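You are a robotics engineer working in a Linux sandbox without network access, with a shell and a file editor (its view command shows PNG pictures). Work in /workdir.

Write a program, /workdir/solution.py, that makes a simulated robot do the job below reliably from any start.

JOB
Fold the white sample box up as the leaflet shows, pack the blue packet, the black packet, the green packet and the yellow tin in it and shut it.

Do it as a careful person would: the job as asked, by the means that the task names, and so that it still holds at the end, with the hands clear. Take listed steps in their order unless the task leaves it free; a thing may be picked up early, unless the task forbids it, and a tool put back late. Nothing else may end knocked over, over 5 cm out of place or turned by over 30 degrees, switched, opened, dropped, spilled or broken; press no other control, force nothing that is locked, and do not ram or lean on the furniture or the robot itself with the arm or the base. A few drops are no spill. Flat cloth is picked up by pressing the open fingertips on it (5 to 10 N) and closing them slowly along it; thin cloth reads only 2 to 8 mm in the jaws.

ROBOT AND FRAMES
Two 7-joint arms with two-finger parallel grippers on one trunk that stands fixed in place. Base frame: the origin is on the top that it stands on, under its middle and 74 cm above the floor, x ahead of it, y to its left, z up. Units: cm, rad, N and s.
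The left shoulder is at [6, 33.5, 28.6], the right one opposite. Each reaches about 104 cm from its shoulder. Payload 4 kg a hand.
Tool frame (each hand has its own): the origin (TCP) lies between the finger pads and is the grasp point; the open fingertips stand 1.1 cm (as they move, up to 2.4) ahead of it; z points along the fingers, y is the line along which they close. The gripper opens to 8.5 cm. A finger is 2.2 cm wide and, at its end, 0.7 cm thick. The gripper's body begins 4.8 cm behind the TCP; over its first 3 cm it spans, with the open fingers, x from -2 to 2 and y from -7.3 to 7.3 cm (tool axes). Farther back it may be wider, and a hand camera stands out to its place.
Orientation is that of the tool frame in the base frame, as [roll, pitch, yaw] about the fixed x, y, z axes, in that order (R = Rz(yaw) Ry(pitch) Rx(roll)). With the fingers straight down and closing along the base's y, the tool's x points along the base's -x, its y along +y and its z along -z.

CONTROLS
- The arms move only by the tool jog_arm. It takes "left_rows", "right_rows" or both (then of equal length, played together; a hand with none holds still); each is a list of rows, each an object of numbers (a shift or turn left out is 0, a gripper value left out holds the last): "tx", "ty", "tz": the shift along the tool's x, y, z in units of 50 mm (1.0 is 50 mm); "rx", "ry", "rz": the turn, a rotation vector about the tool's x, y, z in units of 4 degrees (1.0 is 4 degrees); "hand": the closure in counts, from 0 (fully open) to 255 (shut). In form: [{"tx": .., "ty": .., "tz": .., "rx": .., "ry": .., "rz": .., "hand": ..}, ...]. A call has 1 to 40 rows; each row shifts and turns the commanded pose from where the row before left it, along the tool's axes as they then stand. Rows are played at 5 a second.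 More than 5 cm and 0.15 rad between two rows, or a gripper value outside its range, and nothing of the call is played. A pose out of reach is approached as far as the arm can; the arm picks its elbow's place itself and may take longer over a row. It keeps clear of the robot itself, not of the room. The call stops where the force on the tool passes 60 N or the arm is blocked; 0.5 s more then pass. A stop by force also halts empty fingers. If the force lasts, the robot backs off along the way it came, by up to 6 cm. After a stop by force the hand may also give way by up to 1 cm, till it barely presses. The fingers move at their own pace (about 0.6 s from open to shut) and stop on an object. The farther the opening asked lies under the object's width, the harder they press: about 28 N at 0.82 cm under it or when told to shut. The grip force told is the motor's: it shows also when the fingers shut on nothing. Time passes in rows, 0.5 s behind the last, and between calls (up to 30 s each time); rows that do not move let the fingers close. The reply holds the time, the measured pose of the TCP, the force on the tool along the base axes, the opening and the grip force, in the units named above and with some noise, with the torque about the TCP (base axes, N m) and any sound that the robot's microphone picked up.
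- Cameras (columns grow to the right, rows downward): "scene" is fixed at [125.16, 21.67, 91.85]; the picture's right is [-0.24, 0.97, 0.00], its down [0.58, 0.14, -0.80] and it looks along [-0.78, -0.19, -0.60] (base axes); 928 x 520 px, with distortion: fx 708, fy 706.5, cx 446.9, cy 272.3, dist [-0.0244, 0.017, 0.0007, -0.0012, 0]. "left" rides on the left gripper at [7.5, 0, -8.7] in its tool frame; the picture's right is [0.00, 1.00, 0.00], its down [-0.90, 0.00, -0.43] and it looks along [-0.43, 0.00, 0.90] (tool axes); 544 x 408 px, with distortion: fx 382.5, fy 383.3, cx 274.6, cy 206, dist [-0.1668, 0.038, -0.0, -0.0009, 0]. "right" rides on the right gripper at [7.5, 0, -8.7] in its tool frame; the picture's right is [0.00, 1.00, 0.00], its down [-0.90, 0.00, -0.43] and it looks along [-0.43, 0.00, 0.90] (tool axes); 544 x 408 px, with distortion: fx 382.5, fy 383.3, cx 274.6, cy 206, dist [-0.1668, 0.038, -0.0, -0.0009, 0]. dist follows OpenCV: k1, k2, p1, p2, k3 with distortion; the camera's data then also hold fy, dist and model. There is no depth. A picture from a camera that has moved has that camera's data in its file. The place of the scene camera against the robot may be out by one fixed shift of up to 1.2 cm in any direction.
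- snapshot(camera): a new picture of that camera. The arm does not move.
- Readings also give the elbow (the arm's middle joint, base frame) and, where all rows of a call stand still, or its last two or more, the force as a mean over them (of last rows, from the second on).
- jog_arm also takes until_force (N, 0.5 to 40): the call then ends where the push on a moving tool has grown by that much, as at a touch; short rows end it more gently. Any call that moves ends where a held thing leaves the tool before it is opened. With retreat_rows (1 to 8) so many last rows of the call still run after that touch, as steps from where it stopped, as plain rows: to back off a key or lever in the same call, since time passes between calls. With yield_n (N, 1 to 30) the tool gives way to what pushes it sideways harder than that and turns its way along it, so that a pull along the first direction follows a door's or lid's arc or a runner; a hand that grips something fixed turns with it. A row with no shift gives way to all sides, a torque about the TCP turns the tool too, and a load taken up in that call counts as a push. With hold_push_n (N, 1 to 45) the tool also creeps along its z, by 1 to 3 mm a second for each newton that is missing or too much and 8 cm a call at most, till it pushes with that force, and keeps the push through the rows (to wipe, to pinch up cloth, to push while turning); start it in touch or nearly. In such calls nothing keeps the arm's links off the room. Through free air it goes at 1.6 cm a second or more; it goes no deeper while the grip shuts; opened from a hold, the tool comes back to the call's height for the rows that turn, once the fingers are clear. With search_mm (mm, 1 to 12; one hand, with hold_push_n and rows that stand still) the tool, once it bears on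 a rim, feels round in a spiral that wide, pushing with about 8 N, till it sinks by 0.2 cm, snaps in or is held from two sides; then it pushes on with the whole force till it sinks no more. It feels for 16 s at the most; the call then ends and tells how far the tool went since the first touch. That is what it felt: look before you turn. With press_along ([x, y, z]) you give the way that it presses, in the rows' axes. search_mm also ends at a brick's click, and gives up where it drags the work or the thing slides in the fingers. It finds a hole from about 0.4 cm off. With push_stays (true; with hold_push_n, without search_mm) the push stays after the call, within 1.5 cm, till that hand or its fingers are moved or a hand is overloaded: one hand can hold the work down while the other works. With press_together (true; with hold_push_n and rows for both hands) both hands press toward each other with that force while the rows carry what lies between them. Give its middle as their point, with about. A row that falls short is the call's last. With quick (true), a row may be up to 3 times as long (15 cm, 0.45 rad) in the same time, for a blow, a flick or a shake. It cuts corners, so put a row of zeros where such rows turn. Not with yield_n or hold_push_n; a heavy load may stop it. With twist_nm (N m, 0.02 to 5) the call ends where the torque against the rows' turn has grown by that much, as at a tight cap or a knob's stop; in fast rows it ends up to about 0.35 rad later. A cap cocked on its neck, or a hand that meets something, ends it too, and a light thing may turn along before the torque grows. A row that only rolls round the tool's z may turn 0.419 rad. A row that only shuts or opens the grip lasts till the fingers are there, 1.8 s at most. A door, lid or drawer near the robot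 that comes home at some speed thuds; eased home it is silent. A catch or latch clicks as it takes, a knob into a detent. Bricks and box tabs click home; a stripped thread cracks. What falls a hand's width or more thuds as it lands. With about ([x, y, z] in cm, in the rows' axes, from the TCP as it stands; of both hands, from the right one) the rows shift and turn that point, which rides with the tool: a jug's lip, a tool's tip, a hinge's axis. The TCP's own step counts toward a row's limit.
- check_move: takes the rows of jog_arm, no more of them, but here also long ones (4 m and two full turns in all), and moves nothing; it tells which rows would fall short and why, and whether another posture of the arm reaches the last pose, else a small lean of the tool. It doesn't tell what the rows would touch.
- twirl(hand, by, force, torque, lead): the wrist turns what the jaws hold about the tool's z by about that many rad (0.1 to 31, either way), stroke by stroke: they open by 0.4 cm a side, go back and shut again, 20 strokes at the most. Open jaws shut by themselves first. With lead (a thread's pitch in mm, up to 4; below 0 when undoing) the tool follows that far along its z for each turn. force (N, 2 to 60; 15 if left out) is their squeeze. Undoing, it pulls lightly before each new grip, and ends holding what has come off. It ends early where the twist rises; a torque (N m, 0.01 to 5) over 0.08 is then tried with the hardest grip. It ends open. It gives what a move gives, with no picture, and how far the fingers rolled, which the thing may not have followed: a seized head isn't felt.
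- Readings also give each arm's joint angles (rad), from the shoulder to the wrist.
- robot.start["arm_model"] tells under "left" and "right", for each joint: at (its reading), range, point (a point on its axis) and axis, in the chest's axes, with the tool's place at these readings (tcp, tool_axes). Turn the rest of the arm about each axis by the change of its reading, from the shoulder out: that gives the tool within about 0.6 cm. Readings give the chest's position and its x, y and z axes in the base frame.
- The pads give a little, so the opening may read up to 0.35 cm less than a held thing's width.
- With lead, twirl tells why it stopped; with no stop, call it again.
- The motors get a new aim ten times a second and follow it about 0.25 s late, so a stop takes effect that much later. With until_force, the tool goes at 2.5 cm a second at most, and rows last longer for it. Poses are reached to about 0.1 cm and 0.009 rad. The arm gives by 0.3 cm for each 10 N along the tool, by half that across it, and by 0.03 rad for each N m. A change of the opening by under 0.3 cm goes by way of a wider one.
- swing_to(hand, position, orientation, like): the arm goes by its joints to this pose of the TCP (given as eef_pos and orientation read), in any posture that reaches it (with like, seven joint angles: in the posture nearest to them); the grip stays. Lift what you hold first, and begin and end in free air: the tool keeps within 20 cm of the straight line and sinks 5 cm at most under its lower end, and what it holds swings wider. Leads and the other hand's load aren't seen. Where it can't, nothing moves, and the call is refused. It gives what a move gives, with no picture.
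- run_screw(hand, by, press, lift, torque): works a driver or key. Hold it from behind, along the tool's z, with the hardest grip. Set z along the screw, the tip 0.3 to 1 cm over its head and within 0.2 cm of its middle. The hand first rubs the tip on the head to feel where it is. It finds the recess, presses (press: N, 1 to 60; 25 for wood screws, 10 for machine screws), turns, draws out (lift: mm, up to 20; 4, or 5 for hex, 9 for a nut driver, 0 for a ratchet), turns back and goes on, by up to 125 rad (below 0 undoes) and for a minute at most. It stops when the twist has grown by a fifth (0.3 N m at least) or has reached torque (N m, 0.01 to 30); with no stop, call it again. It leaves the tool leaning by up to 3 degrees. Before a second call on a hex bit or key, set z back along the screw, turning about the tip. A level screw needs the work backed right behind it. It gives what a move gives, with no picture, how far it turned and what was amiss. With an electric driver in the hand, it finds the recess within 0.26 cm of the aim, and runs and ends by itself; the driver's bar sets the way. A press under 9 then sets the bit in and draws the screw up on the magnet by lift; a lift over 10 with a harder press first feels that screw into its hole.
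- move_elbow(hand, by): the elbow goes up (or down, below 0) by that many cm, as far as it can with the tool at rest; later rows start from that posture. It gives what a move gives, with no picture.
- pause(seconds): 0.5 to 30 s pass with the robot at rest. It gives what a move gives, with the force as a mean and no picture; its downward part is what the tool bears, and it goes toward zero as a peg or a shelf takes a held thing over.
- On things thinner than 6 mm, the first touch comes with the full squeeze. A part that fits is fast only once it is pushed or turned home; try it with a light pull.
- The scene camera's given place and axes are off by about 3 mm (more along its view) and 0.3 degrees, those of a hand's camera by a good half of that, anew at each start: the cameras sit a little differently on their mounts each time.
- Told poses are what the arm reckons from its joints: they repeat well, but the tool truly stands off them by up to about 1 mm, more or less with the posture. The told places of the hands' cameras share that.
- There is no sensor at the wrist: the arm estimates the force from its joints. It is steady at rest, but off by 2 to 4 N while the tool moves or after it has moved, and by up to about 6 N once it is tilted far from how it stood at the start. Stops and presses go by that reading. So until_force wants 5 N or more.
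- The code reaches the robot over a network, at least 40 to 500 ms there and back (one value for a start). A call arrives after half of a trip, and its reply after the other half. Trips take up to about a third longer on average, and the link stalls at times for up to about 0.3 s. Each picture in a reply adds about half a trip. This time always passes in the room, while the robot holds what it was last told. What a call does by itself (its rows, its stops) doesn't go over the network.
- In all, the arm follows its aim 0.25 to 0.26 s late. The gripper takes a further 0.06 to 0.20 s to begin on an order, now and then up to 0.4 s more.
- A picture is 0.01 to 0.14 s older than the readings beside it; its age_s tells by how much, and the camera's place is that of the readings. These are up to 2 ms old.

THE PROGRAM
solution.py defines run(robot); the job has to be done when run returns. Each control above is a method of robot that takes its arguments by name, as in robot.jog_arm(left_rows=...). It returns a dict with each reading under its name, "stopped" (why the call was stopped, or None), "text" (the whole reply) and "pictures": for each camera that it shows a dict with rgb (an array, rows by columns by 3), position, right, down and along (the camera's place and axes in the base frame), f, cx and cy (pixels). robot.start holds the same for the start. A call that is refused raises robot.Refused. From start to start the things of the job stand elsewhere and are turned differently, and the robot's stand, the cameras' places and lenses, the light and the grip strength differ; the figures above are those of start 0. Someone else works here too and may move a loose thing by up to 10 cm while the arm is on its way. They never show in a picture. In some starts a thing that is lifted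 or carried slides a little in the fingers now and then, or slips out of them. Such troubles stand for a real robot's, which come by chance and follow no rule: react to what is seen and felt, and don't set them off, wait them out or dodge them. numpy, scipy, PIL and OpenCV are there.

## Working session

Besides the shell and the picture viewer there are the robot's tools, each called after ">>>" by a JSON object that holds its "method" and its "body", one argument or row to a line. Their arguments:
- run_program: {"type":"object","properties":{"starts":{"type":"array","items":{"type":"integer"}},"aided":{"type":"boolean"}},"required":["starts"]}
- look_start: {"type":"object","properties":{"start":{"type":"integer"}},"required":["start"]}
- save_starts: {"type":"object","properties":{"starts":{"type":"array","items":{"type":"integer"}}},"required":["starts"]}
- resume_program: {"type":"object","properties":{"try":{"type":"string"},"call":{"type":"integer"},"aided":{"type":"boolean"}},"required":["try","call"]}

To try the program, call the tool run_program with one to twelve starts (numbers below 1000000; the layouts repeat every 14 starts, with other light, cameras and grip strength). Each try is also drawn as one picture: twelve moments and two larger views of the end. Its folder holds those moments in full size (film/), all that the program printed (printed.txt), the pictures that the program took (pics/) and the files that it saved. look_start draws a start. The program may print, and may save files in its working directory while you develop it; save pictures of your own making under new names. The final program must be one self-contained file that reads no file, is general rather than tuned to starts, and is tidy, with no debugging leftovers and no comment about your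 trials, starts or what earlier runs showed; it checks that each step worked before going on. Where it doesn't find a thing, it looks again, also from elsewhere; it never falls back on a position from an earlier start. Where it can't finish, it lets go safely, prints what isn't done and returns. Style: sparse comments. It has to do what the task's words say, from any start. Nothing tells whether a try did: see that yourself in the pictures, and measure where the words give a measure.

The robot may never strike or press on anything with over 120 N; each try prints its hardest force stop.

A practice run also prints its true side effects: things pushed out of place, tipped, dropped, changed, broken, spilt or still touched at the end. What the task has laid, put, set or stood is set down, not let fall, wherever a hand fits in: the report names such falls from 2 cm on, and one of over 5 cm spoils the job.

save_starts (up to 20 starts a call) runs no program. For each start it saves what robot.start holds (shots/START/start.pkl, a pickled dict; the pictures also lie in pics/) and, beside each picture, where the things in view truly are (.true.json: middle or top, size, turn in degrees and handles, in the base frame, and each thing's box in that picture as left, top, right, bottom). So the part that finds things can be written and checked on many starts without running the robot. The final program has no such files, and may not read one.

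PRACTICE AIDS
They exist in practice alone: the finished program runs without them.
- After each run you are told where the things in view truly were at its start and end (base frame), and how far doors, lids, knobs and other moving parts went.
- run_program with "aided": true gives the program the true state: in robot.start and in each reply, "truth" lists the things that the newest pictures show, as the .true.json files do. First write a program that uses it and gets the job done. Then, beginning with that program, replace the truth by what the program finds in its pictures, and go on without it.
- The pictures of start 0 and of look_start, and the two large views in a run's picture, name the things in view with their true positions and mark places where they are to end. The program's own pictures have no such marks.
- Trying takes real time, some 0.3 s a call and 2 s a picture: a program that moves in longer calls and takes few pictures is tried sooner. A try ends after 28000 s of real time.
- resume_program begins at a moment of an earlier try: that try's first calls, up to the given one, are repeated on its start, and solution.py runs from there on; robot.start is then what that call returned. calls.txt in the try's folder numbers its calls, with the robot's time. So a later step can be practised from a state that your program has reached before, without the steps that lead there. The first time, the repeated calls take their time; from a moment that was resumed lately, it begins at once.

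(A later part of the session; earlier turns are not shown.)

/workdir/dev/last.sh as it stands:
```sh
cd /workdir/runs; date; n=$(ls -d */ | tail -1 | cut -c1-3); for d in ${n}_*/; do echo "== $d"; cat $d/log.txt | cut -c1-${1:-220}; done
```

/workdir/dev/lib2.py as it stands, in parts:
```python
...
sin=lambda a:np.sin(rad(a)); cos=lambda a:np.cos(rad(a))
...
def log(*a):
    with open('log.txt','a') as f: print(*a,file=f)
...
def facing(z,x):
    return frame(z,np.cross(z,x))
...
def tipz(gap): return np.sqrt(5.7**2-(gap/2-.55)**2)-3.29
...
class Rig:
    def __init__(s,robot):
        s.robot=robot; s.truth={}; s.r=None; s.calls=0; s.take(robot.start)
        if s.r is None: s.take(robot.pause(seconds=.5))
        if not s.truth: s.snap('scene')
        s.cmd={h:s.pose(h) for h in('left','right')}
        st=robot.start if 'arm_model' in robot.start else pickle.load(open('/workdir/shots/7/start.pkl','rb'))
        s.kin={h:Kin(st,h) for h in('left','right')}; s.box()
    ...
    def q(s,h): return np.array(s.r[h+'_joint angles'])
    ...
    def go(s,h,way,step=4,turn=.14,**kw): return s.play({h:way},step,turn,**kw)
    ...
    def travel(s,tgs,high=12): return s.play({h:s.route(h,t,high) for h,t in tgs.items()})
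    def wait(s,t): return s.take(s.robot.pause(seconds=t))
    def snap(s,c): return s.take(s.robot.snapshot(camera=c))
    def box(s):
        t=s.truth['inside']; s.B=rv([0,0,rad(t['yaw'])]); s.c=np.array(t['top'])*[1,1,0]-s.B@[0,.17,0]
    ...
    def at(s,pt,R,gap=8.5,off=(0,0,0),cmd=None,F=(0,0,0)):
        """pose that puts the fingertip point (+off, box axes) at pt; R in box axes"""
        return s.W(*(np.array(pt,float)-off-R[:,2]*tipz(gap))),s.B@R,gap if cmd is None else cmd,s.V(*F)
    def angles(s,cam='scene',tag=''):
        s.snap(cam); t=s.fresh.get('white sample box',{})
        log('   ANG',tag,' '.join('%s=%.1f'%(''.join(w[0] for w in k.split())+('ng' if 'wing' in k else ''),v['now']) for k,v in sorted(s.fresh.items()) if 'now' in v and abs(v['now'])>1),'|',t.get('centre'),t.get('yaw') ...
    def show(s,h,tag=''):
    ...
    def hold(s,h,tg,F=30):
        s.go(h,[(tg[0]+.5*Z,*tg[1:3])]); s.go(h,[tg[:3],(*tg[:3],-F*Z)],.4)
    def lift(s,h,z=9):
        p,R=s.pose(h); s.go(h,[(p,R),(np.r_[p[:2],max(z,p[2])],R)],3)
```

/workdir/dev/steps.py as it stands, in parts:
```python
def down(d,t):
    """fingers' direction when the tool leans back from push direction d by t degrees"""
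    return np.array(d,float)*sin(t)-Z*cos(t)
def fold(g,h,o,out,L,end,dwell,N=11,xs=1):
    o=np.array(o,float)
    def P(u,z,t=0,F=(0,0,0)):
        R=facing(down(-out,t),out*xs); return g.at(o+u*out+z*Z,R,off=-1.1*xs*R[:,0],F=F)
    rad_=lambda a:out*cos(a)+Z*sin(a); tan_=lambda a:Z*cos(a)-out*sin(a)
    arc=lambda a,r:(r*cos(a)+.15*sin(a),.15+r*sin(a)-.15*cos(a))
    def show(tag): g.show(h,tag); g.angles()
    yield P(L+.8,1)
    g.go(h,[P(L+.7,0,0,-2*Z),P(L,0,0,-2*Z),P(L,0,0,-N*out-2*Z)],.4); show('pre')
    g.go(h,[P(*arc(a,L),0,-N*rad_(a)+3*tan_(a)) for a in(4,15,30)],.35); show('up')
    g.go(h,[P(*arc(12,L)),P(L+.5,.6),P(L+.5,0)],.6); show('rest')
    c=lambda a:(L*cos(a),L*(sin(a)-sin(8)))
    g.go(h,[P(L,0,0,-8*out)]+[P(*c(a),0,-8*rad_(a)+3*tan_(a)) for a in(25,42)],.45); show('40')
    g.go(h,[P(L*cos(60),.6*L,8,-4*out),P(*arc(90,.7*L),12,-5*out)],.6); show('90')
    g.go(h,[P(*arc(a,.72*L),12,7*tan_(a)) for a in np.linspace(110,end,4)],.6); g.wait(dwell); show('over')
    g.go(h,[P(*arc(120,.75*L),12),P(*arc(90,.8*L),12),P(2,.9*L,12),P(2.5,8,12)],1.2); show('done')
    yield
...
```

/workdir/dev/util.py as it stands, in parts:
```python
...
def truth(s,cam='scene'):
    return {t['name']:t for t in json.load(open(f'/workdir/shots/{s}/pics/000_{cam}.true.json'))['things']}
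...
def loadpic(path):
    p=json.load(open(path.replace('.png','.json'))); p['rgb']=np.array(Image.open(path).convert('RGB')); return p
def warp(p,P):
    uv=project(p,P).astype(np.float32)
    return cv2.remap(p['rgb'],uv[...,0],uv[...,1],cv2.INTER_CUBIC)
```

>>> {"method": "resume_program", "body": {
  "try": "runs/021_start7",
  "call": 151,
  "aided": true
}}

```text
start 7: the program ran to its end; ended at 244 s after 25 calls; force stops 0; side effects: kit box is still touched; picture: runs/024_start7/film.png
truly, at the start (base frame, cm): white sample box middle [52.2, 13.5, 0.2], turned 177.0 degrees; blue packet middle [45.0, 42.5, 1.0], turned 176.0 degrees; white sample box inside top [52.2, 13.3, 0.3], turned 177.0 degrees; black packet middle [42.9, 56.3, 0.9], turned 22.0 degrees; green packet middle [53.5, 51.1, 1.0], turned 156.0 degrees; yellow tin middle [61.8, 44.5, 0.9], turned -1.0 degrees; white sample box right back ear middle [40.5, 3.9, 0.2], turned to 0.0 degrees (shut 90.0, open 0.0); leaflet middle [16.5, -5.2, 13.3], turned 90.0 degrees; white sample box right lid wing middle [41.1, -6.2, 0.2], turned to 0.0 degrees (shut 90.0, open 0.0); white sample box right side middle [41.0, 14.0, 0.2], turned to -0.0 degrees (shut 90.0, open 0.0); white sample box back wall middle [51.7, 3.3, 0.2], turned to -0.0 degrees (shut 90.0, open 0.0); white sample box lid middle [51.2, -6.4, 0.2], turned to -0.0 degrees (shut 90.0, open 0.0); white sample box inner wall middle [53.0, 29.4, 0.2], turned to -0.0 degrees (shut 90.0, open 0.0); white sample box right front ear middle [41.5, 24.3, 0.2], turned to -0.0 degrees (shut 90.0, open 0.0); white sample box wall top middle [52.9, 26.6, 0.2], turned to -0.0 degrees (shut 90.0, open 0.0); white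 sample box lid flap middle [50.8, -15.6, 0.2], turned to 0.0 degrees (shut 90.0, open 0.0)
truly, at the end (base frame, cm): white sample box middle [51.6, 13.1, 0.2], turned 177.0 degrees; blue packet middle [45.0, 42.5, 1.0], turned 176.0 degrees; white sample box inside top [51.5, 13.0, 0.3], turned 177.0 degrees; black packet middle [42.9, 56.3, 0.9], turned 22.0 degrees; green packet middle [53.5, 51.1, 1.0], turned 156.0 degrees; yellow tin middle [61.8, 44.5, 0.9], turned -1.0 degrees; white sample box wall top middle [51.9, 20.5, 5.3], turned to 86.4 degrees (shut 90.0, open 0.0); white sample box right back ear middle [45.3, 5.9, 2.7], turned to 86.1 degrees (shut 90.0, open 0.0); white sample box left back ear middle [57.0, 5.3, 2.7], turned to 85.9 degrees (shut 90.0, open 0.0); white sample box back wall middle [51.0, 2.9, 0.2], turned to 0.0 degrees (shut 90.0, open 0.0); white sample box inner wall middle [51.9, 20.1, 2.8], turned to 92.8 degrees (shut 90.0, open 0.0); white sample box front wall middle [51.9, 20.8, 2.7], turned to 89.4 degrees (shut 90.0, open 0.0); white sample box right side middle [42.9, 13.6, 2.7], turned to 89.1 degrees (shut 90.0, open 0.0); white sample box left side middle [60.2, 12.7, 2.7], turned to 89.1 degrees (shut 90.0, open 0.0); white sample box lid middle [50.5, -6.8, 0.2], turned to -0.0 degrees (shut 90.0, open 0.0); white sample box right lid wing middle [40.4, -6.6, 0.2], turned to 0.1 degrees (shut 90.0, open 0.0)
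truly, parts that move: white sample box right back ear turns from 90 (shut) to 0 (open) degrees: 0 at the start, 0 to 86.1 on the way, 86.1 at the end; white sample box right lid wing turns from 90 (shut) to 0 (open) degrees: 0 at the start, 0 to 0.1 on the way, 0.1 at the end; white sample box right side turns from 90 (shut) to 0 (open) degrees: -0 at the start, -0 to 89.1 on the way, 89.1 at the end; white sample box back wall turns from 90 (shut) to 0 (open) degrees: -0 at the start, -0.6 to -0 on the way, 0 at the end; white sample box lid turns from 90 (shut) to 0 (open) degrees: -0 at the start, -0 to 0.1 on the way, -0 at the end; white sample box inner wall turns from 90 (shut) to 0 (open) degrees: -0 at the start, -0 to 108.9 on the way, 92.8 at the end; white sample box right front ear turns from 90 (shut) to 0 (open) degrees: -0 at the start, -0 to -0 on the way, -0 at the end; white sample box wall top turns from 90 (shut) to 0 (open) degrees: -0 at the start, -0 to 87.7 on the way, 86.4 at the end
```

```bash
sh /workdir/dev/last.sh 170
```

```text
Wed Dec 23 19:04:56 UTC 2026
== 024_start7/
.3 l t 227.2 p [-0.08 -7.25  2.88] err [ 0.03  0.05 -0.58] F [ 5. -1. 31.] gap 0.99
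   ANG  fw=89.9 iw=108.1 lbe=85.9 ls=88.4 rbe=86.1 rs=88.4 wt=72.0 | [51.5, 13.2, 0.2] 177.0 0
0 l t 228.6 p [-0.09 -7.25  2.86] err [ 0.04  0.05 -0.56] F [ 4. -1. 30.] gap 0.99
   ANG  fw=89.8 iw=105.6 lbe=85.9 ls=88.6 rbe=86.1 rs=88.6 wt=74.7 | [51.5, 13.2, 0.2] 177.0 0
0.9 l t 229.7 p [-0.1  -7.25  2.84] err [ 0.05  0.04 -0.84] F [ 5. -3. 39.] gap 0.99
   ANG  fw=89.7 iw=102.8 lbe=85.9 ls=88.7 rbe=86.1 rs=88.7 wt=77.6 | [51.5, 13.2, 0.2] 177.0 0
   >> heard: click, click
1.2 l t 230.9 p [-0.12 -7.25  2.8 ] err [ 0.07  0.04 -1.1 ] F [ 8. -2. 41.] gap 0.99
   ANG  fw=89.6 iw=99.9 lbe=85.9 ls=88.7 rbe=86.1 rs=88.7 wt=80.5 | [51.5, 13.2, 0.2] 177.0 0
1.5 l t 232.0 p [-0.13 -7.22  2.79] err [ 0.08  0.01 -1.39] F [10. -2. 50.] gap 0.99
   ANG  fw=89.6 iw=97.7 lbe=85.9 ls=88.8 rbe=86.1 rs=88.8 wt=82.8 | [51.5, 13.2, 0.2] 177.0 0
-0.5 l t 233.4 p [-0.15 -7.24  2.77] err [ 0.1  -0.46 -1.37] F [ 8.  3. 47.] gap 0.99
   ANG  fw=89.5 iw=95.1 lbe=85.9 ls=88.9 rbe=86.1 rs=88.9 wt=85.4 | [51.5, 13.2, 0.2] 177.0 0
0.5 l t 235.1 p [-0.17 -7.2   2.77] err [ 0.12  0.5  -1.37] F [10. -9. 46.] gap 0.99
   ANG  fw=89.9 iw=94.0 lbe=85.9 ls=89.0 rbe=86.1 rs=89.0 wt=86.5 | [51.6, 13.2, 0.2] 177.0 0
0 l t 236.5 p [-0.2  -7.24  2.78] err [ 0.15  0.04 -1.38] F [ 5. -3. 46.] gap 0.99
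   ANG  fw=89.7 iw=92.8 lbe=85.9 ls=89.1 rbe=86.1 rs=89.1 wt=87.7 | [51.6, 13.2, 0.2] 177.0 0
1.3 l t 238.7 p [-0.21 -7.22  2.86] err [ 0.16  0.02 -1.46] F [3. 2. 6.] gap 1.28
   ANG  fw=89.4 iw=92.8 lbe=85.9 ls=89.1 rbe=86.1 rs=89.1 wt=86.4 | [51.6, 13.1, 0.2] 177.0 0
3 l t 240.9 p [-0.21 -7.22  2.89] err [ 0.16  0.02 -1.49] F [1. 2. 2.] gap 2.94
   ANG  fw=89.4 iw=92.8 lbe=85.9 ls=89.1 rbe=86.1 rs=89.1 wt=86.4 | [51.6, 13.1, 0.2] 177.0 0
end l t 243.2 p [ 0.14 -7.12 11.2 ] err [-0.19 -0.06  0.8 ] F [-1.  2. -2.] gap 2.94
   ANG  fw=89.4 iw=92.8 lbe=85.9 ls=89.1 rbe=86.1 rs=89.1 wt=86.4 | [51.6, 13.1, 0.2] 177.0 0
```

```bash
cd /workdir/dev; tail -2 ../runs/024_start7/calls.txt; cat util.py; cat > e.py <<'E'
def run(robot):
    g=Rig(robot); g.snap('scene'); g.box(); g.lift('right',12)
    R=facing(down(-Y,25.5),-Y)
    g.travel({'left':g.at((0,-22,14),facing(-Z,-X)),'right':g.at((0,25,20),R)},14); g.snap('right'); g.angles()
    log(g.q('left'),g.q('right'),g.c,g.B)
    for k,v in g.truth.items(): log(k,v.get('handles'),v.get('pivot'))
E
cat lib2.py steps.py e.py > ../solution.py
```

```text
175 243.3 s snapshot
176 243.5 s snapshot
import pickle, json, numpy as np, cv2
from PIL import Image
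def load(s): return pickle.load(open(f'/workdir/shots/{s}/start.pkl','rb'))
def truth(s,cam='scene'):
    return {t['name']:t for t in json.load(open(f'/workdir/shots/{s}/pics/000_{cam}.true.json'))['things']}
def project(p,P):
    d=np.asarray(P,float)-np.asarray(p['position'])
    z=d@np.asarray(p['along']); x=d@np.asarray(p['right'])/z; y=d@np.asarray(p['down'])/z
    k1,k2,p1,p2,k3=p.get('dist',[0]*5)
    r2=x*x+y*y; g=1+r2*(k1+r2*(k2+r2*k3))
    xd=x*g+2*p1*x*y+p2*(r2+2*x*x); yd=y*g+p1*(r2+2*y*y)+2*p2*x*y
    bad=(z<=0)|(r2>1.6)
    return np.where(bad[...,None],-1e4,np.stack([p['cx']+p['f']*xd,p['cy']+p.get('fy',p['f'])*yd],-1))
def loadpic(path):
    p=json.load(open(path.replace('.png','.json'))); p['rgb']=np.array(Image.open(path).convert('RGB')); return p
def warp(p,P):
    uv=project(p,P).astype(np.float32)
    return cv2.remap(p['rgb'],uv[...,0],uv[...,1],cv2.INTER_CUBIC)
```

>>> {"method": "resume_program", "body": {
  "try": "runs/024_start7",
  "call": 176,
  "aided": true
}}

```text
start 7: the program ran to its end; ended at 252 s after 5 calls; force stops 0; side effects: none; picture: runs/025_start7/film.png
truly, at the start (base frame, cm): white sample box middle [52.2, 13.5, 0.2], turned 177.0 degrees; blue packet middle [45.0, 42.5, 1.0], turned 176.0 degrees; white sample box inside top [52.2, 13.3, 0.3], turned 177.0 degrees; black packet middle [42.9, 56.3, 0.9], turned 22.0 degrees; green packet middle [53.5, 51.1, 1.0], turned 156.0 degrees; yellow tin middle [61.8, 44.5, 0.9], turned -1.0 degrees; white sample box right back ear middle [40.5, 3.9, 0.2], turned to 0.0 degrees (shut 90.0, open 0.0); leaflet middle [16.5, -5.2, 13.3], turned 90.0 degrees; white sample box right lid wing middle [41.1, -6.2, 0.2], turned to 0.0 degrees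 (shut 90.0, open 0.0); white sample box right side middle [41.0, 14.0, 0.2], turned to -0.0 degrees (shut 90.0, open 0.0); white sample box back wall middle [51.7, 3.3, 0.2], turned to -0.0 degrees (shut 90.0, open 0.0); white sample box lid middle [51.2, -6.4, 0.2], turned to -0.0 degrees (shut 90.0, open 0.0); white sample box inner wall middle [53.0, 29.4, 0.2], turned to -0.0 degrees (shut 90.0, open 0.0); white sample box right front ear middle [41.5, 24.3, 0.2], turned to -0.0 degrees (shut 90.0, open 0.0); white sample box wall top middle [52.9, 26.6, 0.2], turned to -0.0 degrees (shut 90.0, open 0.0); white sample box lid flap middle [50.8, -15.6, 0.2], turned to 0.0 degrees (shut 90.0, open 0.0)
truly, at the end (base frame, cm): white sample box middle [51.5, 13.1, 0.2], turned 177.0 degrees; blue packet middle [45.0, 42.5, 1.0], turned 176.0 degrees; white sample box inside top [51.5, 13.0, 0.3], turned 177.0 degrees; black packet middle [42.9, 56.3, 0.9], turned 22.0 degrees; green packet middle [53.5, 51.1, 1.0], turned 156.0 degrees; yellow tin middle [61.8, 44.5, 0.9], turned -1.0 degrees; white sample box wall top middle [51.9, 20.5, 5.3], turned to 86.4 degrees (shut 90.0, open 0.0); white sample box front wall middle [51.9, 20.8, 2.7], turned to 89.4 degrees (shut 90.0, open 0.0); white sample box inner wall middle [51.9, 20.1, 2.8], turned to 92.8 degrees (shut 90.0, open 0.0); white sample box lid flap middle [50.1, -16.0, 0.2], turned to 0.1 degrees (shut 90.0, open 0.0); white sample box lid middle [50.5, -6.8, 0.2], turned to -0.0 degrees (shut 90.0, open 0.0); white sample box right lid wing middle [40.4, -6.6, 0.2], turned to 0.1 degrees (shut 90.0, open 0.0); white sample box left lid wing middle [60.7, -7.6, 0.2], turned to 0.1 degrees (shut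 90.0, open 0.0); white sample box back wall middle [51.0, 2.9, 0.2], turned to 0.0 degrees (shut 90.0, open 0.0); white sample box right back ear middle [45.3, 5.9, 2.7], turned to 86.1 degrees (shut 90.0, open 0.0); white sample box left back ear middle [57.0, 5.3, 2.7], turned to 85.9 degrees (shut 90.0, open 0.0)
truly, parts that move: white sample box right back ear turns from 90 (shut) to 0 (open) degrees: 0 at the start, 0 to 86.1 on the way, 86.1 at the end; white sample box right lid wing turns from 90 (shut) to 0 (open) degrees: 0 at the start, 0 to 0.1 on the way, 0.1 at the end; white sample box right side turns from 90 (shut) to 0 (open) degrees: -0 at the start, -0 to 89.1 on the way, 89.1 at the end; white sample box back wall turns from 90 (shut) to 0 (open) degrees: -0 at the start, -0.6 to -0 on the way, 0 at the end; white sample box lid turns from 90 (shut) to 0 (open) degrees: -0 at the start, -0 to 0.1 on the way, -0 at the end; white sample box inner wall turns from 90 (shut) to 0 (open) degrees: -0 at the start, -0 to 108.9 on the way, 92.8 at the end; white sample box right front ear turns from 90 (shut) to 0 (open) degrees: -0 at the start, -0 to -0 on the way, -0 at the end; white sample box wall top turns from 90 (shut) to 0 (open) degrees: -0 at the start, -0 to 87.7 on the way, 86.4 at the end
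```

```bash
sh /workdir/dev/last.sh 170; ls /workdir/runs/025_start7/pics | tail -5; ls /workdir/dev/*.png
```

```text
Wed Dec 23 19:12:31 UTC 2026
== 025_start7/
   ANG  fw=89.4 iw=92.8 lbe=85.9 rbe=86.1 wt=86.4 | [51.5, 13.1, 0.2] 177.0 0
[-0.14  0.54 -0.14  1.68  0.09  0.93  0.02] [-0.4   0.62 -0.9   1.7   0.08  0.84  1.13] [51.51 13.17  0.  ] [[-1.   -0.05  0.  ]
 [ 0.05 -1.    0.  ]
 [ 0.    0.    1.  ]]
white sample box None None
blue packet None None
inside None None
black packet None None
green packet None None
yellow tin None None
wall top None [51.9, 20.8, 5.3]
right back ear [[47.5, 5.7, 2.4]] [42.5, 6.3, 2.8]
left back ear [[54.8, 5.3, 1.8]] [59.9, 5.4, 2.8]
back wall None [51.2, 5.5, 0.2]
inner wall [[51.9, 20.1, 1.1]] [51.9, 20.2, 5.3]
front wall None [51.9, 20.8, 0.2]
right side None [42.9, 13.6, 0.2]
left side None [60.2, 12.7, 0.2]
lid None [50.9, 0.4, 0.2]
right lid wing [[38.8, -7.7, 0.2]] [42.3, -6.4, 0.2]
lid flap [[50.0, -17.4, 0.2]] [50.2, -13.9, 0.2]
left lid wing [[62.1, -8.9, 0.2]] [58.7, -7.2, 0.2]
215_scene.png
218_right.json
218_right.png
219_scene.json
219_scene.png
/workdir/dev/v.png
```

```bash
cd /workdir/dev; cat > t.py <<'E'
from util import *
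p=loadpic('../runs/025_start7/pics/218_right.png')
a=np.radians(177.05); B=np.array([[np.cos(a),-np.sin(a),0],[np.sin(a),np.cos(a),0],[0,0,1]]); c=np.array([51.51,13.17,0])
s=26; x,y=np.meshgrid(np.arange(-14,14,1/s),np.arange(33,6,-1/s))
I=warp(p,c+np.stack([x,y,x*0+.3],-1)@B.T).copy()
for k in range(-14,14):
    for j in range(7,33): cv2.circle(I,(int((k+14)*s),int((33-j)*s)),2 if k%5==0 and j%5==0 else 1,(255,0,0),-1)
for j in range(10,33,5): cv2.putText(I,str(j),(0,(33-j)*s),0,.4,(0,0,255))
L=loadpic('../shots/7/pics/000_scene.png')
t=truth(7)['leaflet']; print(t)
l,u,r,b=t['box'] if 'box' in t else t['bbox']
J=cv2.resize(L['rgb'][int(u):int(b),max(0,int(l)):int(r)],None,fx=2.6,fy=2.6,interpolation=cv2.INTER_CUBIC)
J=np.pad(J,((0,max(0,I.shape[0]-J.shape[0])),(0,0),(0,0)))[:I.shape[0]]
Image.fromarray(np.hstack([I,J])).save('v.png')
E
python3 t.py
```

```text
{'name': 'leaflet', 'centre': [16.5, -5.2, 13.3], 'size': [42.0, 19.3, 26.5], 'yaw': 90.0, 'tilt': 0, 'foot_top_z': [0.0, 26.5], 'box': [8, 115, 342, 374]}
```

View /workdir/dev/v.png

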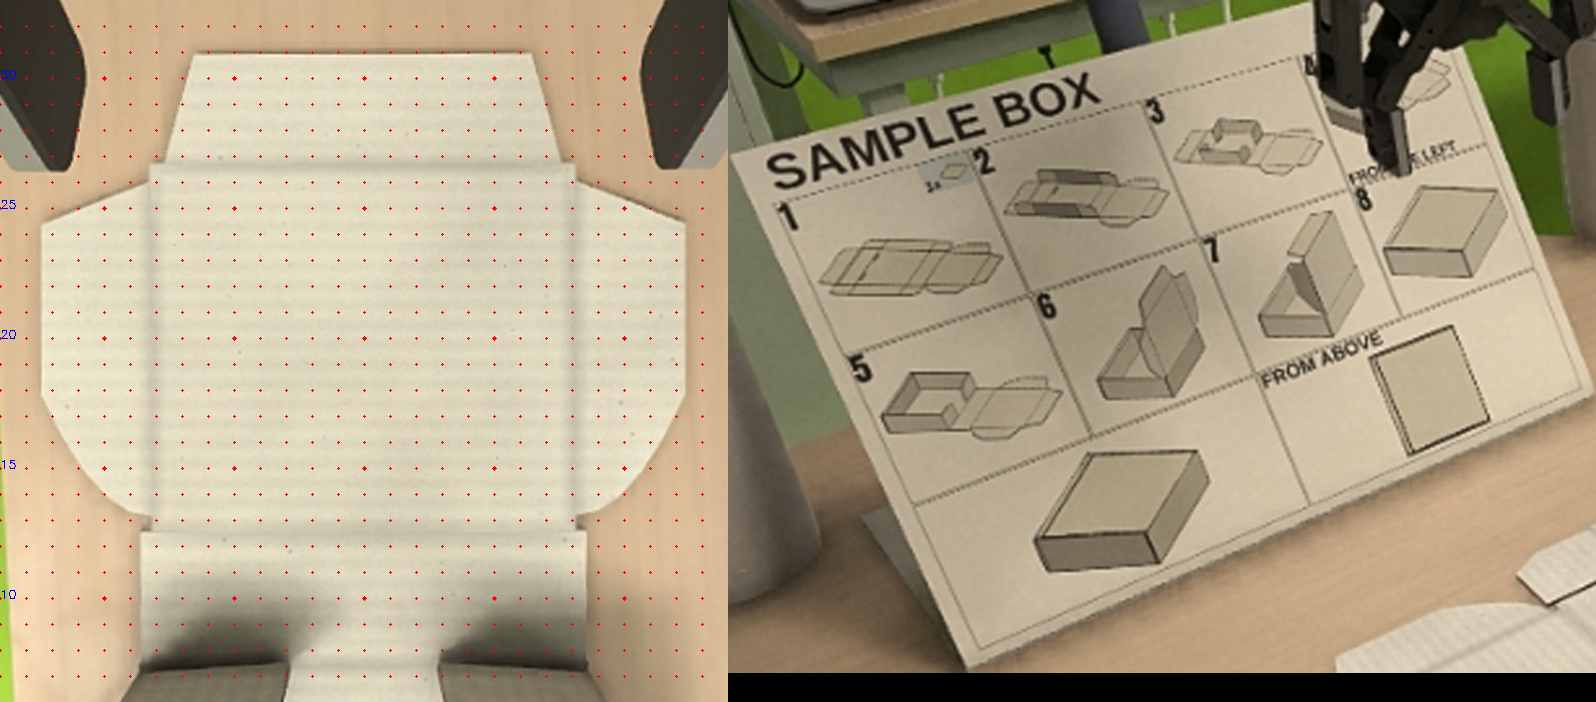

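```bash
cd /workdir/dev; sed -i "s/'%s=%.1f'%/'%s=%.0f'%/; s/if 'now' in v and abs(v\['now'\])>1/if 'now' in v and abs(v['now'])>1 and not any(w in k for w in s.mute)/; s/s.robot=robot; s.truth/s.mute=(); s.robot=robot; s.truth/" lib2.py
python3 - <<'E'
s=open('steps.py').read()
s=s.replace("def fold(g,h,o,out,L,end,dwell,N=11,xs=1):","def fold(g,h,o,out,L,end,dwell,N=11,xs=1,gap=8.5):").replace("return g.at(o+u*out+z*Z,R,off=-1.1*xs*R[:,0],F=F)","return g.at(o+u*out+z*Z,R,gap,off=-1.1*xs*R[:,0],F=F)")
s=s.replace("P(*arc(a,.72*L),12,7*tan_(a)) for a in np.linspace(110,end,4)]","P(*arc(a,.72*L),np.clip(165-a,0,12),7*tan_(a)) for a in np.linspace(105,end,5)]")
s=s.replace("g.go(h,[P(*arc(120,.75*L),12),","g.go(h,[P(*arc(a,.75*L),12) for a in(145,120) if a<end]+[")
s+='''
def lidflaps(g,w,h):
    for sg in(-1,1):
        f=fold(g,w,(sg*8.19,21.3,0),sg*X,4.22,166,2,9,gap=4.5); H=g.at((-sg*4.5,20,.3),facing(down(sg*X,10),-sg*X),4.5)
        g.travel({h:(H[0]+Z,*H[1:]),w:next(f)},9); g.hold(h,H,30); g.show(h,'hold'); next(f); g.lift(h); g.box(); log('call',g.calls-1)
        if sg<0: g.travel({h:g.at((0,-5,12),facing(-Z,-Y),4.5),w:g.at((5,28,12),facing(-Z,Y),4.5)})
    f=fold(g,w,(0,27.04,0),Y,4.2,112,2,9); H=g.at((0,18,.3),facing(down(Y,20),-Y),0)
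    g.travel({h:(H[0]+Z,*H[1:]),w:next(f)},9); g.hold(h,H,30); g.show(h,'hold'); next(f); g.lift(h); g.box(); log('call',g.calls-1)
def lid_up(g,w,h):
    def P(y,z,t=0):
        R=facing(down(-Y,t),Y); return g.at((0,y,z),R,off=-1.1*R[:,0])
    def show(tag): g.show(w,tag); g.angles()
    H=g.at((0,.5,.3),facing(down(Y,25),-Y),0)
    g.travel({h:(H[0]+Z,*H[1:]),w:P(31,2.2,10)},9); g.hold(h,H,30)
    g.go(w,[P(27.6,2.2,10)],.7); show('in')
    for a in(8,16,28,45,70,95,112):
        g.go(w,[P(7.66+19.4*cos(a)+.15+(0 if a<95 else 2*(a-90)/57),max(2.2+19.4*sin(a)*.7,19.4*sin(a)-2),10)],1.2); show(a)
    g.wait(2); g.go(w,[P(8,17.5,10),P(16,16,10),P(24,15,10),P(26,24,10)],2); g.lift(h); show('rest'); log('call',g.calls-1)
'''
open('steps.py','w').write(s)
E
cat > e.py <<'E'
def run(robot):
    g=Rig(robot); g.snap('scene'); g.box(); g.mute=('ear','side','front','inner','top')
    lidflaps(g,'right','left'); lid_up(g,'right','left')
E
cat lib2.py steps.py e.py > ../solution.py
```

```text
(no output)
```

>>> {"method": "resume_program", "body": {
  "try": "runs/025_start7",
  "call": 181,
  "aided": true
}}

```text
start 7: the program ran to its end; ended at 383 s after 84 calls; force stops 0; side effects: none; picture: runs/026_start7/film.png
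truly, at the start (base frame, cm): white sample box middle [52.2, 13.5, 0.2], turned 177.0 degrees; blue packet middle [45.0, 42.5, 1.0], turned 176.0 degrees; white sample box inside top [52.2, 13.3, 0.3], turned 177.0 degrees; black packet middle [42.9, 56.3, 0.9], turned 22.0 degrees; green packet middle [53.5, 51.1, 1.0], turned 156.0 degrees; yellow tin middle [61.8, 44.5, 0.9], turned -1.0 degrees; white sample box right back ear middle [40.5, 3.9, 0.2], turned to 0.0 degrees (shut 90.0, open 0.0); leaflet middle [16.5, -5.2, 13.3], turned 90.0 degrees; white sample box right lid wing middle [41.1, -6.2, 0.2], turned to 0.0 degrees (shut 90.0, open 0.0); white sample box right side middle [41.0, 14.0, 0.2], turned to -0.0 degrees (shut 90.0, open 0.0); white sample box back wall middle [51.7, 3.3, 0.2], turned to -0.0 degrees (shut 90.0, open 0.0); white sample box lid middle [51.2, -6.4, 0.2], turned to -0.0 degrees (shut 90.0, open 0.0); white sample box inner wall middle [53.0, 29.4, 0.2], turned to -0.0 degrees (shut 90.0, open 0.0); white sample box right front ear middle [41.5, 24.3, 0.2], turned to -0.0 degrees (shut 90.0, open 0.0); white sample box wall top middle [52.9, 26.6, 0.2], turned to -0.0 degrees (shut 90.0, open 0.0); white sample box lid flap middle [50.8, -15.6, 0.2], turned to 0.0 degrees (shut 90.0, open 0.0)
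truly, at the end (base frame, cm): white sample box middle [51.0, 13.7, 0.2], turned 177.0 degrees; blue packet middle [45.0, 42.5, 1.0], turned 176.0 degrees; white sample box inside top [51.0, 13.5, 0.3], turned 177.0 degrees; black packet middle [42.9, 56.3, 0.9], turned 22.0 degrees; green packet middle [53.5, 51.1, 1.0], turned 156.0 degrees; yellow tin middle [61.8, 44.5, 0.9], turned -1.0 degrees; white sample box wall top middle [51.4, 21.0, 5.3], turned to 86.2 degrees (shut 90.0, open 0.0); white sample box inner wall middle [51.4, 20.7, 2.8], turned to 93.0 degrees (shut 90.0, open 0.0); white sample box front wall middle [51.4, 21.4, 2.7], turned to 89.4 degrees (shut 90.0, open 0.0); white sample box right side middle [42.3, 14.2, 2.7], turned to 89.0 degrees (shut 90.0, open 0.0); white sample box right front ear middle [45.7, 21.3, 2.8], turned to 89.6 degrees (shut 90.0, open 0.0); white sample box left side middle [59.7, 13.2, 2.7], turned to 89.0 degrees (shut 90.0, open 0.0); white sample box left front ear middle [57.2, 20.7, 2.8], turned to 89.6 degrees (shut 90.0, open 0.0); white sample box right back ear middle [44.8, 6.5, 2.8], turned to 86.0 degrees (shut 90.0, open 0.0); white sample box left back ear middle [56.4, 5.9, 2.8], turned to 85.8 degrees (shut 90.0, open 0.0); white sample box back wall middle [50.5, 3.5, 0.2], turned to -0.0 degrees (shut 90.0, open 0.0)
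truly, parts that move: white sample box right back ear turns from 90 (shut) to 0 (open) degrees: 0 at the start, 0 to 86.1 on the way, 86 at the end; white sample box right lid wing turns from 90 (shut) to 0 (open) degrees: 0 at the start, 0 to 162.9 on the way, 91.8 at the end; white sample box right side turns from 90 (shut) to 0 (open) degrees: -0 at the start, -0 to 89.1 on the way, 89 at the end; white sample box back wall turns from 90 (shut) to 0 (open) degrees: -0 at the start, -0.3 to 11.8 on the way, -0 at the end; white sample box lid turns from 90 (shut) to 0 (open) degrees: -0 at the start, -0.1 to 60.6 on the way, 22.5 at the end; white sample box inner wall turns from 90 (shut) to 0 (open) degrees: -0 at the start, -0 to 93 on the way, 93 at the end; white sample box right front ear turns from 90 (shut) to 0 (open) degrees: -0 at the start, -0 to 89.6 on the way, 89.6 at the end; white sample box wall top turns from 90 (shut) to 0 (open) degrees: -0 at the start, -0 to 86.4 on the way, 86.2 at the end
```

```bash
sh /workdir/dev/last.sh 170
```

```text
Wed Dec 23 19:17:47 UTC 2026
== 026_start7/
hold l t 260.9 p [ 4.95 19.9   2.56] err [ 0.53 -0.49 -1.32] F [-6.  4. 16.] gap 4.74
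pre r t 262.9 p [-13.36  21.36   2.17] err [ 0.46 -0.18 -0.38] F [-8.  2.  4.] gap 4.54
   ANG   | [51.3, 13.2, 0.2] 177.0 0
up r t 265.4 p [-12.37  21.22   4.01] err [-0.   -0.03 -0.1 ] F [-2.  1.  1.] gap 4.51
   ANG  llwng=2 rlwng=1 | [51.2, 13.2, 0.2] 177.0 0
rest r t 267.6 p [-14.    21.37   2.21] err [-0.01 -0.07 -0.06] F [-1.  1.  1.] gap 4.51
   ANG  llwng=2 rlwng=1 | [51.2, 13.2, 0.2] 177.0 0
40 r t 270.1 p [-12.48  21.37   4.34] err [ 0.64 -0.14 -0.35] F [-10.  -1.   1.] gap 4.54
   ANG  llwng=33 rlwng=1 | [51.2, 13.2, 0.2] 177.0 0
90 r t 272.4 p [-9.78 21.29  4.97] err [ 0.23 -0.06 -0.13] F [-4. -0.  0.] gap 4.51
   ANG  llwng=83 rlwng=1 | [51.2, 13.2, 0.2] 177.0 0
over r t 277.8 p [-6.31 21.34  3.12] err [ 0.16  0.02 -0.28] F [-3.  0.  4.] gap 4.51
   ANG  llwng=165 rlwng=1 | [51.2, 13.2, 0.2] 177.0 0
done r t 281.0 p [-12.2   21.36   9.99] err [-0.02 -0.06 -0.12] F [-0.  1. -0.] gap 4.51
   ANG  llwng=93 rlwng=1 | [51.2, 13.2, 0.2] 177.0 0
   >> stopped in row 4 (left hand): the held thing left the tool
call 21
hold l t 303.0 p [-4.73 19.74  2.47] err [ 0.45 -0.28 -1.61] F [ 3.  1. 26.] gap 4.8
pre r t 305.0 p [13.71 21.45  2.17] err [-0.63 -0.11  0.05] F [12.  1.  3.] gap 4.51
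   ANG  llwng=93 rlwng=1 | [51.2, 13.2, 0.2] 177.0 0
up r t 307.4 p [13.06 21.49  4.29] err [-0.5  -0.16  0.06] F [7. 3. 0.] gap 4.51
   ANG  llwng=93 rlwng=31 | [51.2, 13.2, 0.2] 177.0 0
rest r t 309.6 p [14.   21.39  2.25] err [ 0.01 -0.09 -0.1 ] F [1. 1. 0.] gap 4.51
   ANG  llwng=93 rlwng=12 | [51.2, 13.2, 0.2] 177.0 0
40 r t 312.1 p [12.46 21.4   4.47] err [-0.4  -0.05 -0.05] F [ 7. -1.  2.] gap 4.51
   ANG  llwng=93 rlwng=45 | [51.3, 13.2, 0.2] 177.0 0
90 r t 313.9 p [ 9.95 21.38  5.02] err [-0.35 -0.07  0.02] F [3. 2. 1.] gap 4.51
   ANG  llwng=93 rlwng=89 | [51.3, 13.2, 0.2] 177.0 0
over r t 319.2 p [ 6.42 21.47  3.34] err [-0.02 -0.06 -0.29] F [-0.  1.  6.] gap 4.54
   ANG  llwng=93 rlwng=163 | [51.3, 13.1, 0.2] 177.0 0
done r t 322.4 p [12.22 21.39 10.03] err [-0.   -0.09 -0.16] F [-0.  1.  1.] gap 4.51
   ANG  llwng=93 rlwng=92 | [51.3, 13.1, 0.2] 177.0 0
   >> stopped in row 4 (left hand): the held thing left the tool
call 42
hold l t 336.1 p [ 0.24 17.04  2.84] err [ 0.5  -0.48 -1.63] F [-4.  5. 26.] gap 0.0
pre r t 338.1 p [-0.03 32.36  1.23] err [ 0.11 -0.53 -0.16] F [-0.  8.  3.] gap 8.51
   ANG  llwng=93 rlwng=92 | [51.2, 13.2, 0.2] 177.0 0
up r t 340.6 p [-0.03 31.37  3.43] err [ 0.1  -0.05 -0.24] F [-1.  3.  0.] gap 8.51
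   ANG  llwng=93 lf=6 rlwng=92 | [51.2, 13.3, 0.2] 177.0 0
rest r t 342.8 p [-0.04 32.97  1.24] err [ 0.04 -0.13 -0.19] F [0. 1. 1.] gap 8.51
   ANG  llwng=93 lf=6 rlwng=92 | [51.2, 13.3, 0.2] 177.0 0
40 r t 345.3 p [ 0.   31.48  3.49] err [ 0.09 -0.66 -0.23] F [-1.  9.  2.] gap 8.51
   ANG  llwng=93 lf=36 rlwng=92 | [51.2, 13.4, 0.2] 177.0 0
90 r t 347.3 p [-0.07 28.49  4.1 ] err [ 0.09 -0.3  -0.17] F [-1.  5. -1.] gap 8.51
   ANG  llwng=93 lf=84 rlwng=92 | [51.2, 13.5, 0.2] 177.0 0
over r t 351.9 p [-0.04 27.2   4.05] err [ 0.18 -0.21 -0.25] F [-2.  5.  3.] gap 8.51
   ANG  llwng=93 lf=107 rlwng=92 | [51.2, 13.5, 0.2] 177.0 0
done r t 354.2 p [-0.   30.94  9.  ] err [ 0.   -0.11 -0.21] F [-1.  2.  1.] gap 8.51
   ANG  llwng=93 lf=59 rlwng=92 | [51.2, 13.5, 0.2] 177.0 0
call 61
in r t 362.6 p [-0.06 28.97  3.19] err [ 0.06 -0.1  -0.15] F [1. 4. 2.] gap 8.51
   ANG  lf=77 | [51.1, 13.6, 0.1] 177.0 0
8 r t 363.8 p [ 0.01 28.45  5.13] err [-0.01 -0.16 -0.2 ] F [0. 4. 1.] gap 8.51
   ANG  bw=3 l=4 lf=78 | [51.1, 13.6, 0.1] 177.0 0
16 r t 364.9 p [-0.02 27.78  6.98] err [ 0.02 -0.05 -0.2 ] F [ 0.  4. -1.] gap 8.51
   ANG  bw=6 l=7 lf=81 | [51.1, 13.6, 0.1] 177.0 0
28 r t 366.3 p [-0.04 26.37  9.63] err [ 0.04 -0.17 -0.22] F [-0.  4.  3.] gap 8.51
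   ANG  bw=11 l=12 lf=87 | [51.1, 13.6, 0.1] 177.0 0
45 r t 367.9 p [ 0.05 22.92 12.87] err [-0.05 -0.13 -0.23] F [0. 4. 2.] gap 8.51
   ANG  bw=12 l=28 lf=101 | [51.1, 13.6, 0.1] 177.0 0
70 r t 370.0 p [ 0.1  15.77 17.27] err [-0.1  -0.06 -0.2 ] F [-2.  4.  1.] gap 8.51
   ANG  bw=9 l=61 lf=78 | [51.1, 13.6, 0.1] 177.0 0
95 r t 372.2 p [ 0.12  7.64 18.24] err [-0.12 -0.08 -0.07] F [-2.  2.  2.] gap 8.51
   ANG  l=22 rlwng=92 | [51.1, 13.6, 0.1] 177.0 0
112 r t 373.9 p [ 0.04  2.57 16.99] err [-0.04  0.01 -0.16] F [-2.  1.  1.] gap 8.51
   ANG  l=22 rlwng=92 | [51.1, 13.6, 0.1] 177.0 0
rest r t 382.5 p [ 0.1  27.31 24.92] err [-0.1  -0.05 -0.08] F [-1.  0.  1.] gap 8.51
   ANG  l=22 lf=59 | [51.0, 13.7, 0.2] 177.0 0
call 84
```

```bash
cd /workdir/dev; python3 - <<'E'
s=open('steps.py').read()
i=s.index("def lid_up(")
s=s[:i]+'''def lid_up(g,w,h):
    def P(y,z,t=0):
        R=facing(down(-Y,t),Y); return g.at((0,y,z),R,off=-1.1*R[:,0])
    def show(tag): g.show(w,tag); g.angles()
    e=lambda a:np.array([cos(a),sin(a)])
    H=g.at((0,-1,.3),facing(down(Y,25),-Y),0)
    g.travel({h:(H[0]+Z,*H[1:]),w:P(30.5,1.2,10)},9); g.hold(h,H,30)
    g.go(w,[P(28.6,1.2,10)],.7); show('in')
    for aa in((0,5,12),(22,35),(50,65)):
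        g.go(w,[P(*([7.66,.15]+5.11*e(.58*a)+14.27*e(a)+(1.3+a/45)*e(a+68)+.15*e(a-22)),10) for a in aa],1.2); show(aa[-1])
    g.go(w,[P(21,18,10),P(26,13,15),P(28.5,9,20),P(28,5,20)],2); show('rest')
    for way in([P(24.5,5.3,20),P(20.7,11.3,20)],[P(15.9,14.7,20),P(12,14.7,20)],[P(8.8,11.9,25)],[P(7,8.2,25)]):
        g.go(w,way,1.2); show('up')
    g.wait(2); g.go(w,[P(9,13,20),P(13,17,20),P(22,15,20),P(26,15,20),P(26,24,10)],2); g.lift(h); show('rest'); log('call',g.calls-1)
def pack(g,h):
    spots={'blue packet':(-3.2,-2.4,3.6),'yellow tin':(-2.7,4.3,4.8),'green packet':(3.1,-3.3,4),'black packet':(3.4,3.4,3)}
    for k,(x,y,w) in spots.items():
        t=g.truth[k]; a=t['yaw'] if 'packet' in k else 90; d=np.array([cos(a),sin(a),0]); log(k,t)
        R0=g.B@facing(-Z,-Y); d*=np.sign(d@R0[:,0]); R=facing(-Z,d); p=np.array(t['centre'])*[1,1,0]+(.5+tipz(w))*Z
        g.travel({h:(p+3*Z,R,w+2.5)},13); g.go(h,[(p,R)],1.5); g.go(h,[(p,R,w-1)]*4); g.show(h,'grip')
        T=g.at((x,y,.82),facing(-Z,-Y),w)
        g.travel({h:(T[0]+6*Z,T[1])},9.6); g.go(h,[(T[0]+Z,T[1])],1.5); g.go(h,[T[:2]],.4); g.show(h,'set')
        g.go(h,[(*T[:2],w+.7)]*3); g.lift(h,12); g.snap(h)
    g.box(); log('call',g.calls-1)
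    for k in spots: log(k,g.B.T@(g.truth[k]['centre']-g.c))
'''
open('steps.py','w').write(s)
E
cat > e.py <<'E'
def run(robot):
    g=Rig(robot); g.snap('scene'); g.box(); g.mute=('ear','side','front','inner','top')
    lid_up(g,'right','left'); g.box(); pack(g,'left'); g.angles()
E
cat lib2.py steps.py e.py > ../solution.py
```

```text
(no output)
```

>>> {"method": "resume_program", "body": {
  "try": "runs/026_start7",
  "call": 242,
  "aided": true
}}

```text
start 7: the program ran to its end; ended at 452 s after 64 calls; force stops 0; side effects: none; picture: runs/027_start7/film.png
truly, at the start (base frame, cm): white sample box middle [52.2, 13.5, 0.2], turned 177.0 degrees; blue packet middle [45.0, 42.5, 1.0], turned 176.0 degrees; white sample box inside top [52.2, 13.3, 0.3], turned 177.0 degrees; black packet middle [42.9, 56.3, 0.9], turned 22.0 degrees; green packet middle [53.5, 51.1, 1.0], turned 156.0 degrees; yellow tin middle [61.8, 44.5, 0.9], turned -1.0 degrees; white sample box right back ear middle [40.5, 3.9, 0.2], turned to 0.0 degrees (shut 90.0, open 0.0); leaflet middle [16.5, -5.2, 13.3], turned 90.0 degrees; white sample box right lid wing middle [41.1, -6.2, 0.2], turned to 0.0 degrees (shut 90.0, open 0.0); white sample box right side middle [41.0, 14.0, 0.2], turned to -0.0 degrees (shut 90.0, open 0.0); white sample box back wall middle [51.7, 3.3, 0.2], turned to -0.0 degrees (shut 90.0, open 0.0); white sample box lid middle [51.2, -6.4, 0.2], turned to -0.0 degrees (shut 90.0, open 0.0); white sample box inner wall middle [53.0, 29.4, 0.2], turned to -0.0 degrees (shut 90.0, open 0.0); white sample box right front ear middle [41.5, 24.3, 0.2], turned to -0.0 degrees (shut 90.0, open 0.0); white sample box wall top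 middle [52.9, 26.6, 0.2], turned to -0.0 degrees (shut 90.0, open 0.0); white sample box lid flap middle [50.8, -15.6, 0.2], turned to 0.0 degrees (shut 90.0, open 0.0)
truly, at the end (base frame, cm): white sample box middle [51.0, 13.6, 0.2], turned 177.0 degrees; blue packet middle [54.3, 15.9, 1.3], turned 87.0 degrees; white sample box inside top [51.0, 13.5, 0.3], turned 177.0 degrees; black packet middle [47.5, 10.3, 1.2], turned 87.0 degrees; green packet middle [48.2, 17.3, 1.3], turned 87.0 degrees; yellow tin middle [53.6, 9.3, 1.2], turned -4.0 degrees; white sample box right back ear middle [44.7, 6.5, 2.8], turned to 86.0 degrees (shut 90.0, open 0.0); white sample box right side middle [42.3, 14.1, 2.7], turned to 89.0 degrees (shut 90.0, open 0.0); white sample box wall top middle [51.4, 21.0, 5.3], turned to 86.2 degrees (shut 90.0, open 0.0); white sample box left back ear middle [56.4, 5.8, 2.8], turned to 86.0 degrees (shut 90.0, open 0.0); white sample box back wall middle [50.4, 3.5, 0.6], turned to 9.4 degrees (shut 90.0, open 0.0); white sample box inner wall middle [51.4, 20.6, 2.8], turned to 93.0 degrees (shut 90.0, open 0.0); white sample box right front ear middle [45.7, 21.3, 2.8], turned to 89.6 degrees (shut 90.0, open 0.0); white sample box front wall middle [51.4, 21.3, 2.7], turned to 89.4 degrees (shut 90.0, open 0.0); white sample box left side middle [59.7, 13.2, 2.7], turned to 89.0 degrees (shut 90.0, open 0.0); white sample box left front ear middle [57.2, 20.7, 2.8], turned to 89.6 degrees (shut 90.0, open 0.0)
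truly, parts that move: white sample box right back ear turns from 90 (shut) to 0 (open) degrees: 0 at the start, 0 to 86.1 on the way, 86 at the end; white sample box right lid wing turns from 90 (shut) to 0 (open) degrees: 0 at the start, 0 to 162.9 on the way, 91.8 at the end; white sample box right side turns from 90 (shut) to 0 (open) degrees: -0 at the start, -0 to 89.1 on the way, 89 at the end; white sample box back wall turns from 90 (shut) to 0 (open) degrees: -0 at the start, -0.3 to 47 on the way, 9.4 at the end; white sample box lid turns from 90 (shut) to 0 (open) degrees: -0 at the start, -3.7 to 13.9 on the way, -2.8 at the end; white sample box inner wall turns from 90 (shut) to 0 (open) degrees: -0 at the start, -0 to 93 on the way, 93 at the end; white sample box right front ear turns from 90 (shut) to 0 (open) degrees: -0 at the start, -0 to 89.6 on the way, 89.6 at the end; white sample box wall top turns from 90 (shut) to 0 (open) degrees: -0 at the start, -0 to 86.4 on the way, 86.2 at the end
```

```bash
sh /workdir/dev/last.sh 170
```

```text
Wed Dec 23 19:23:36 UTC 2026
== 027_start7/
in r t 362.7 p [ 0.01 29.81  2.11] err [-0.01  0.05 -0.07] F [1. 3. 1.] gap 8.51
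   ANG  lf=64 | [51.1, 13.6, 0.2] 177.0 0
12 r t 364.5 p [ 0.04 28.33  6.15] err [-0.04  0.04 -0.06] F [-0.  4.  1.] gap 8.51
   ANG  llwng=93 l=6 lf=68 | [51.1, 13.6, 0.1] 177.0 0
35 r t 366.6 p [ 0.01 25.01 13.13] err [-0.01  0.07 -0.12] F [-1.  4.  1.] gap 8.51
   ANG  bw=21 l=14 lf=70 | [51.1, 13.6, 0.1] 177.0 0
65 r t 369.4 p [-0.01 17.18 19.23] err [ 0.01  0.05 -0.07] F [-0.  4.  2.] gap 8.51
   ANG  bw=47 l=14 lf=79 | [51.1, 13.6, 0.1] 177.0 0
rest r t 372.8 p [ 0.04 29.27  5.69] err [-0.04  0.12 -0.08] F [-1.  2.  1.] gap 8.51
   ANG  bw=5 l=-4 lf=61 | [51.1, 13.6, 0.1] 177.0 0
up r t 375.3 p [-0.02 21.97 11.99] err [ 0.02  0.12 -0.08] F [-3.  1. -0.] gap 8.51
   ANG  llwng=93 l=-3 lf=58 | [51.1, 13.6, 0.1] 177.0 0
up r t 377.9 p [-0.01 13.27 15.4 ] err [ 0.01  0.12 -0.09] F [-1.  1. -1.] gap 8.51
   ANG  bw=9 llwng=93 l=-3 | [51.0, 13.6, 0.1] 177.0 0
up r t 379.4 p [ 0.01 10.14 12.41] err [-0.01  0.09 -0.03] F [-2.  1.  0.] gap 8.51
   ANG  bw=9 llwng=93 l=-3 | [51.0, 13.6, 0.1] 177.0 0
up r t 381.0 p [0.08 8.27 8.67] err [-0.08  0.17  0.01] F [-3.  1.  0.] gap 8.51
   ANG  bw=9 llwng=93 l=-3 | [51.0, 13.6, 0.1] 177.0 0
rest r t 389.6 p [-0.01 27.15 24.87] err [ 0.01  0.12 -0.03] F [-1.  2. -0.] gap 8.51
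   ANG  bw=9 l=-3 lf=58 | [51.0, 13.6, 0.2] 177.0 0
call 27
blue packet {'name': 'blue packet', 'centre': [45.0, 42.5, 1.0], 'size': [7.0, 3.6, 1.9], 'yaw': 176.0, 'tilt': 0, 'foot_top_z': [0.0, 1.9]}
grip l t 396.1 p [  7.38 -28.38   2.61] err [ 0.13 -0.09  0.16] F [-1.  1.  1.] gap 3.58
set l t 402.3 p [-3.29 -2.34  3.  ] err [ 0.09 -0.06  0.09] F [1. 1. 0.] gap 3.55
yellow tin {'name': 'yellow tin', 'centre': [61.8, 44.5, 0.9], 'size': [4.8, 4.8, 1.8], 'yaw': -1.0, 'tilt': 0, 'foot_top_z': [0.0, 1.8]}
grip l t 411.0 p [ -9.33 -31.22   2.35] err [ 0.17 -0.13  0.25] F [-0.  2.  1.] gap 4.8
set l t 417.4 p [-2.84  4.34  2.88] err [ 0.14 -0.04  0.04] F [-1. -0. -1.] gap 4.8
green packet {'name': 'green packet', 'centre': [53.5, 51.1, 1.0], 'size': [5.2, 4.0, 1.9], 'yaw': 156.0, 'tilt': 0, 'foot_top_z': [0.0, 1.9]}
grip l t 427.2 p [ -0.71 -37.47   2.48] err [ 0.18 -0.04  0.24] F [ 1. -1.  1.] gap 3.97
set l t 433.4 p [ 2.93 -3.29  2.97] err [ 0.17 -0.01  0.07] F [ 1. -1.  2.] gap 3.97
black packet {'name': 'black packet', 'centre': [42.9, 56.3, 0.9], 'size': [6.6, 3.0, 1.7], 'yaw': 22.0, 'tilt': 0, 'foot_top_z': [0.0, 1.7]}
grip l t 443.1 p [ 10.14 -42.13   2.64] err [ 0.19 -0.02  0.19] F [1. 0. 2.] gap 2.94
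set l t 449.3 p [3.25 3.41 3.1 ] err [ 0.15 -0.01  0.05] F [0. 1. 0.] gap 2.94
call 63
blue packet [-3.17 -2.4   1.3 ]
yellow tin [-2.82  4.23  1.2 ]
green packet [ 3.   -3.48  1.3 ]
black packet [3.33 3.55 1.2 ]
   ANG  bw=9 l=-3 rlwng=92 | [51.0, 13.6, 0.2] 177.0 0
```

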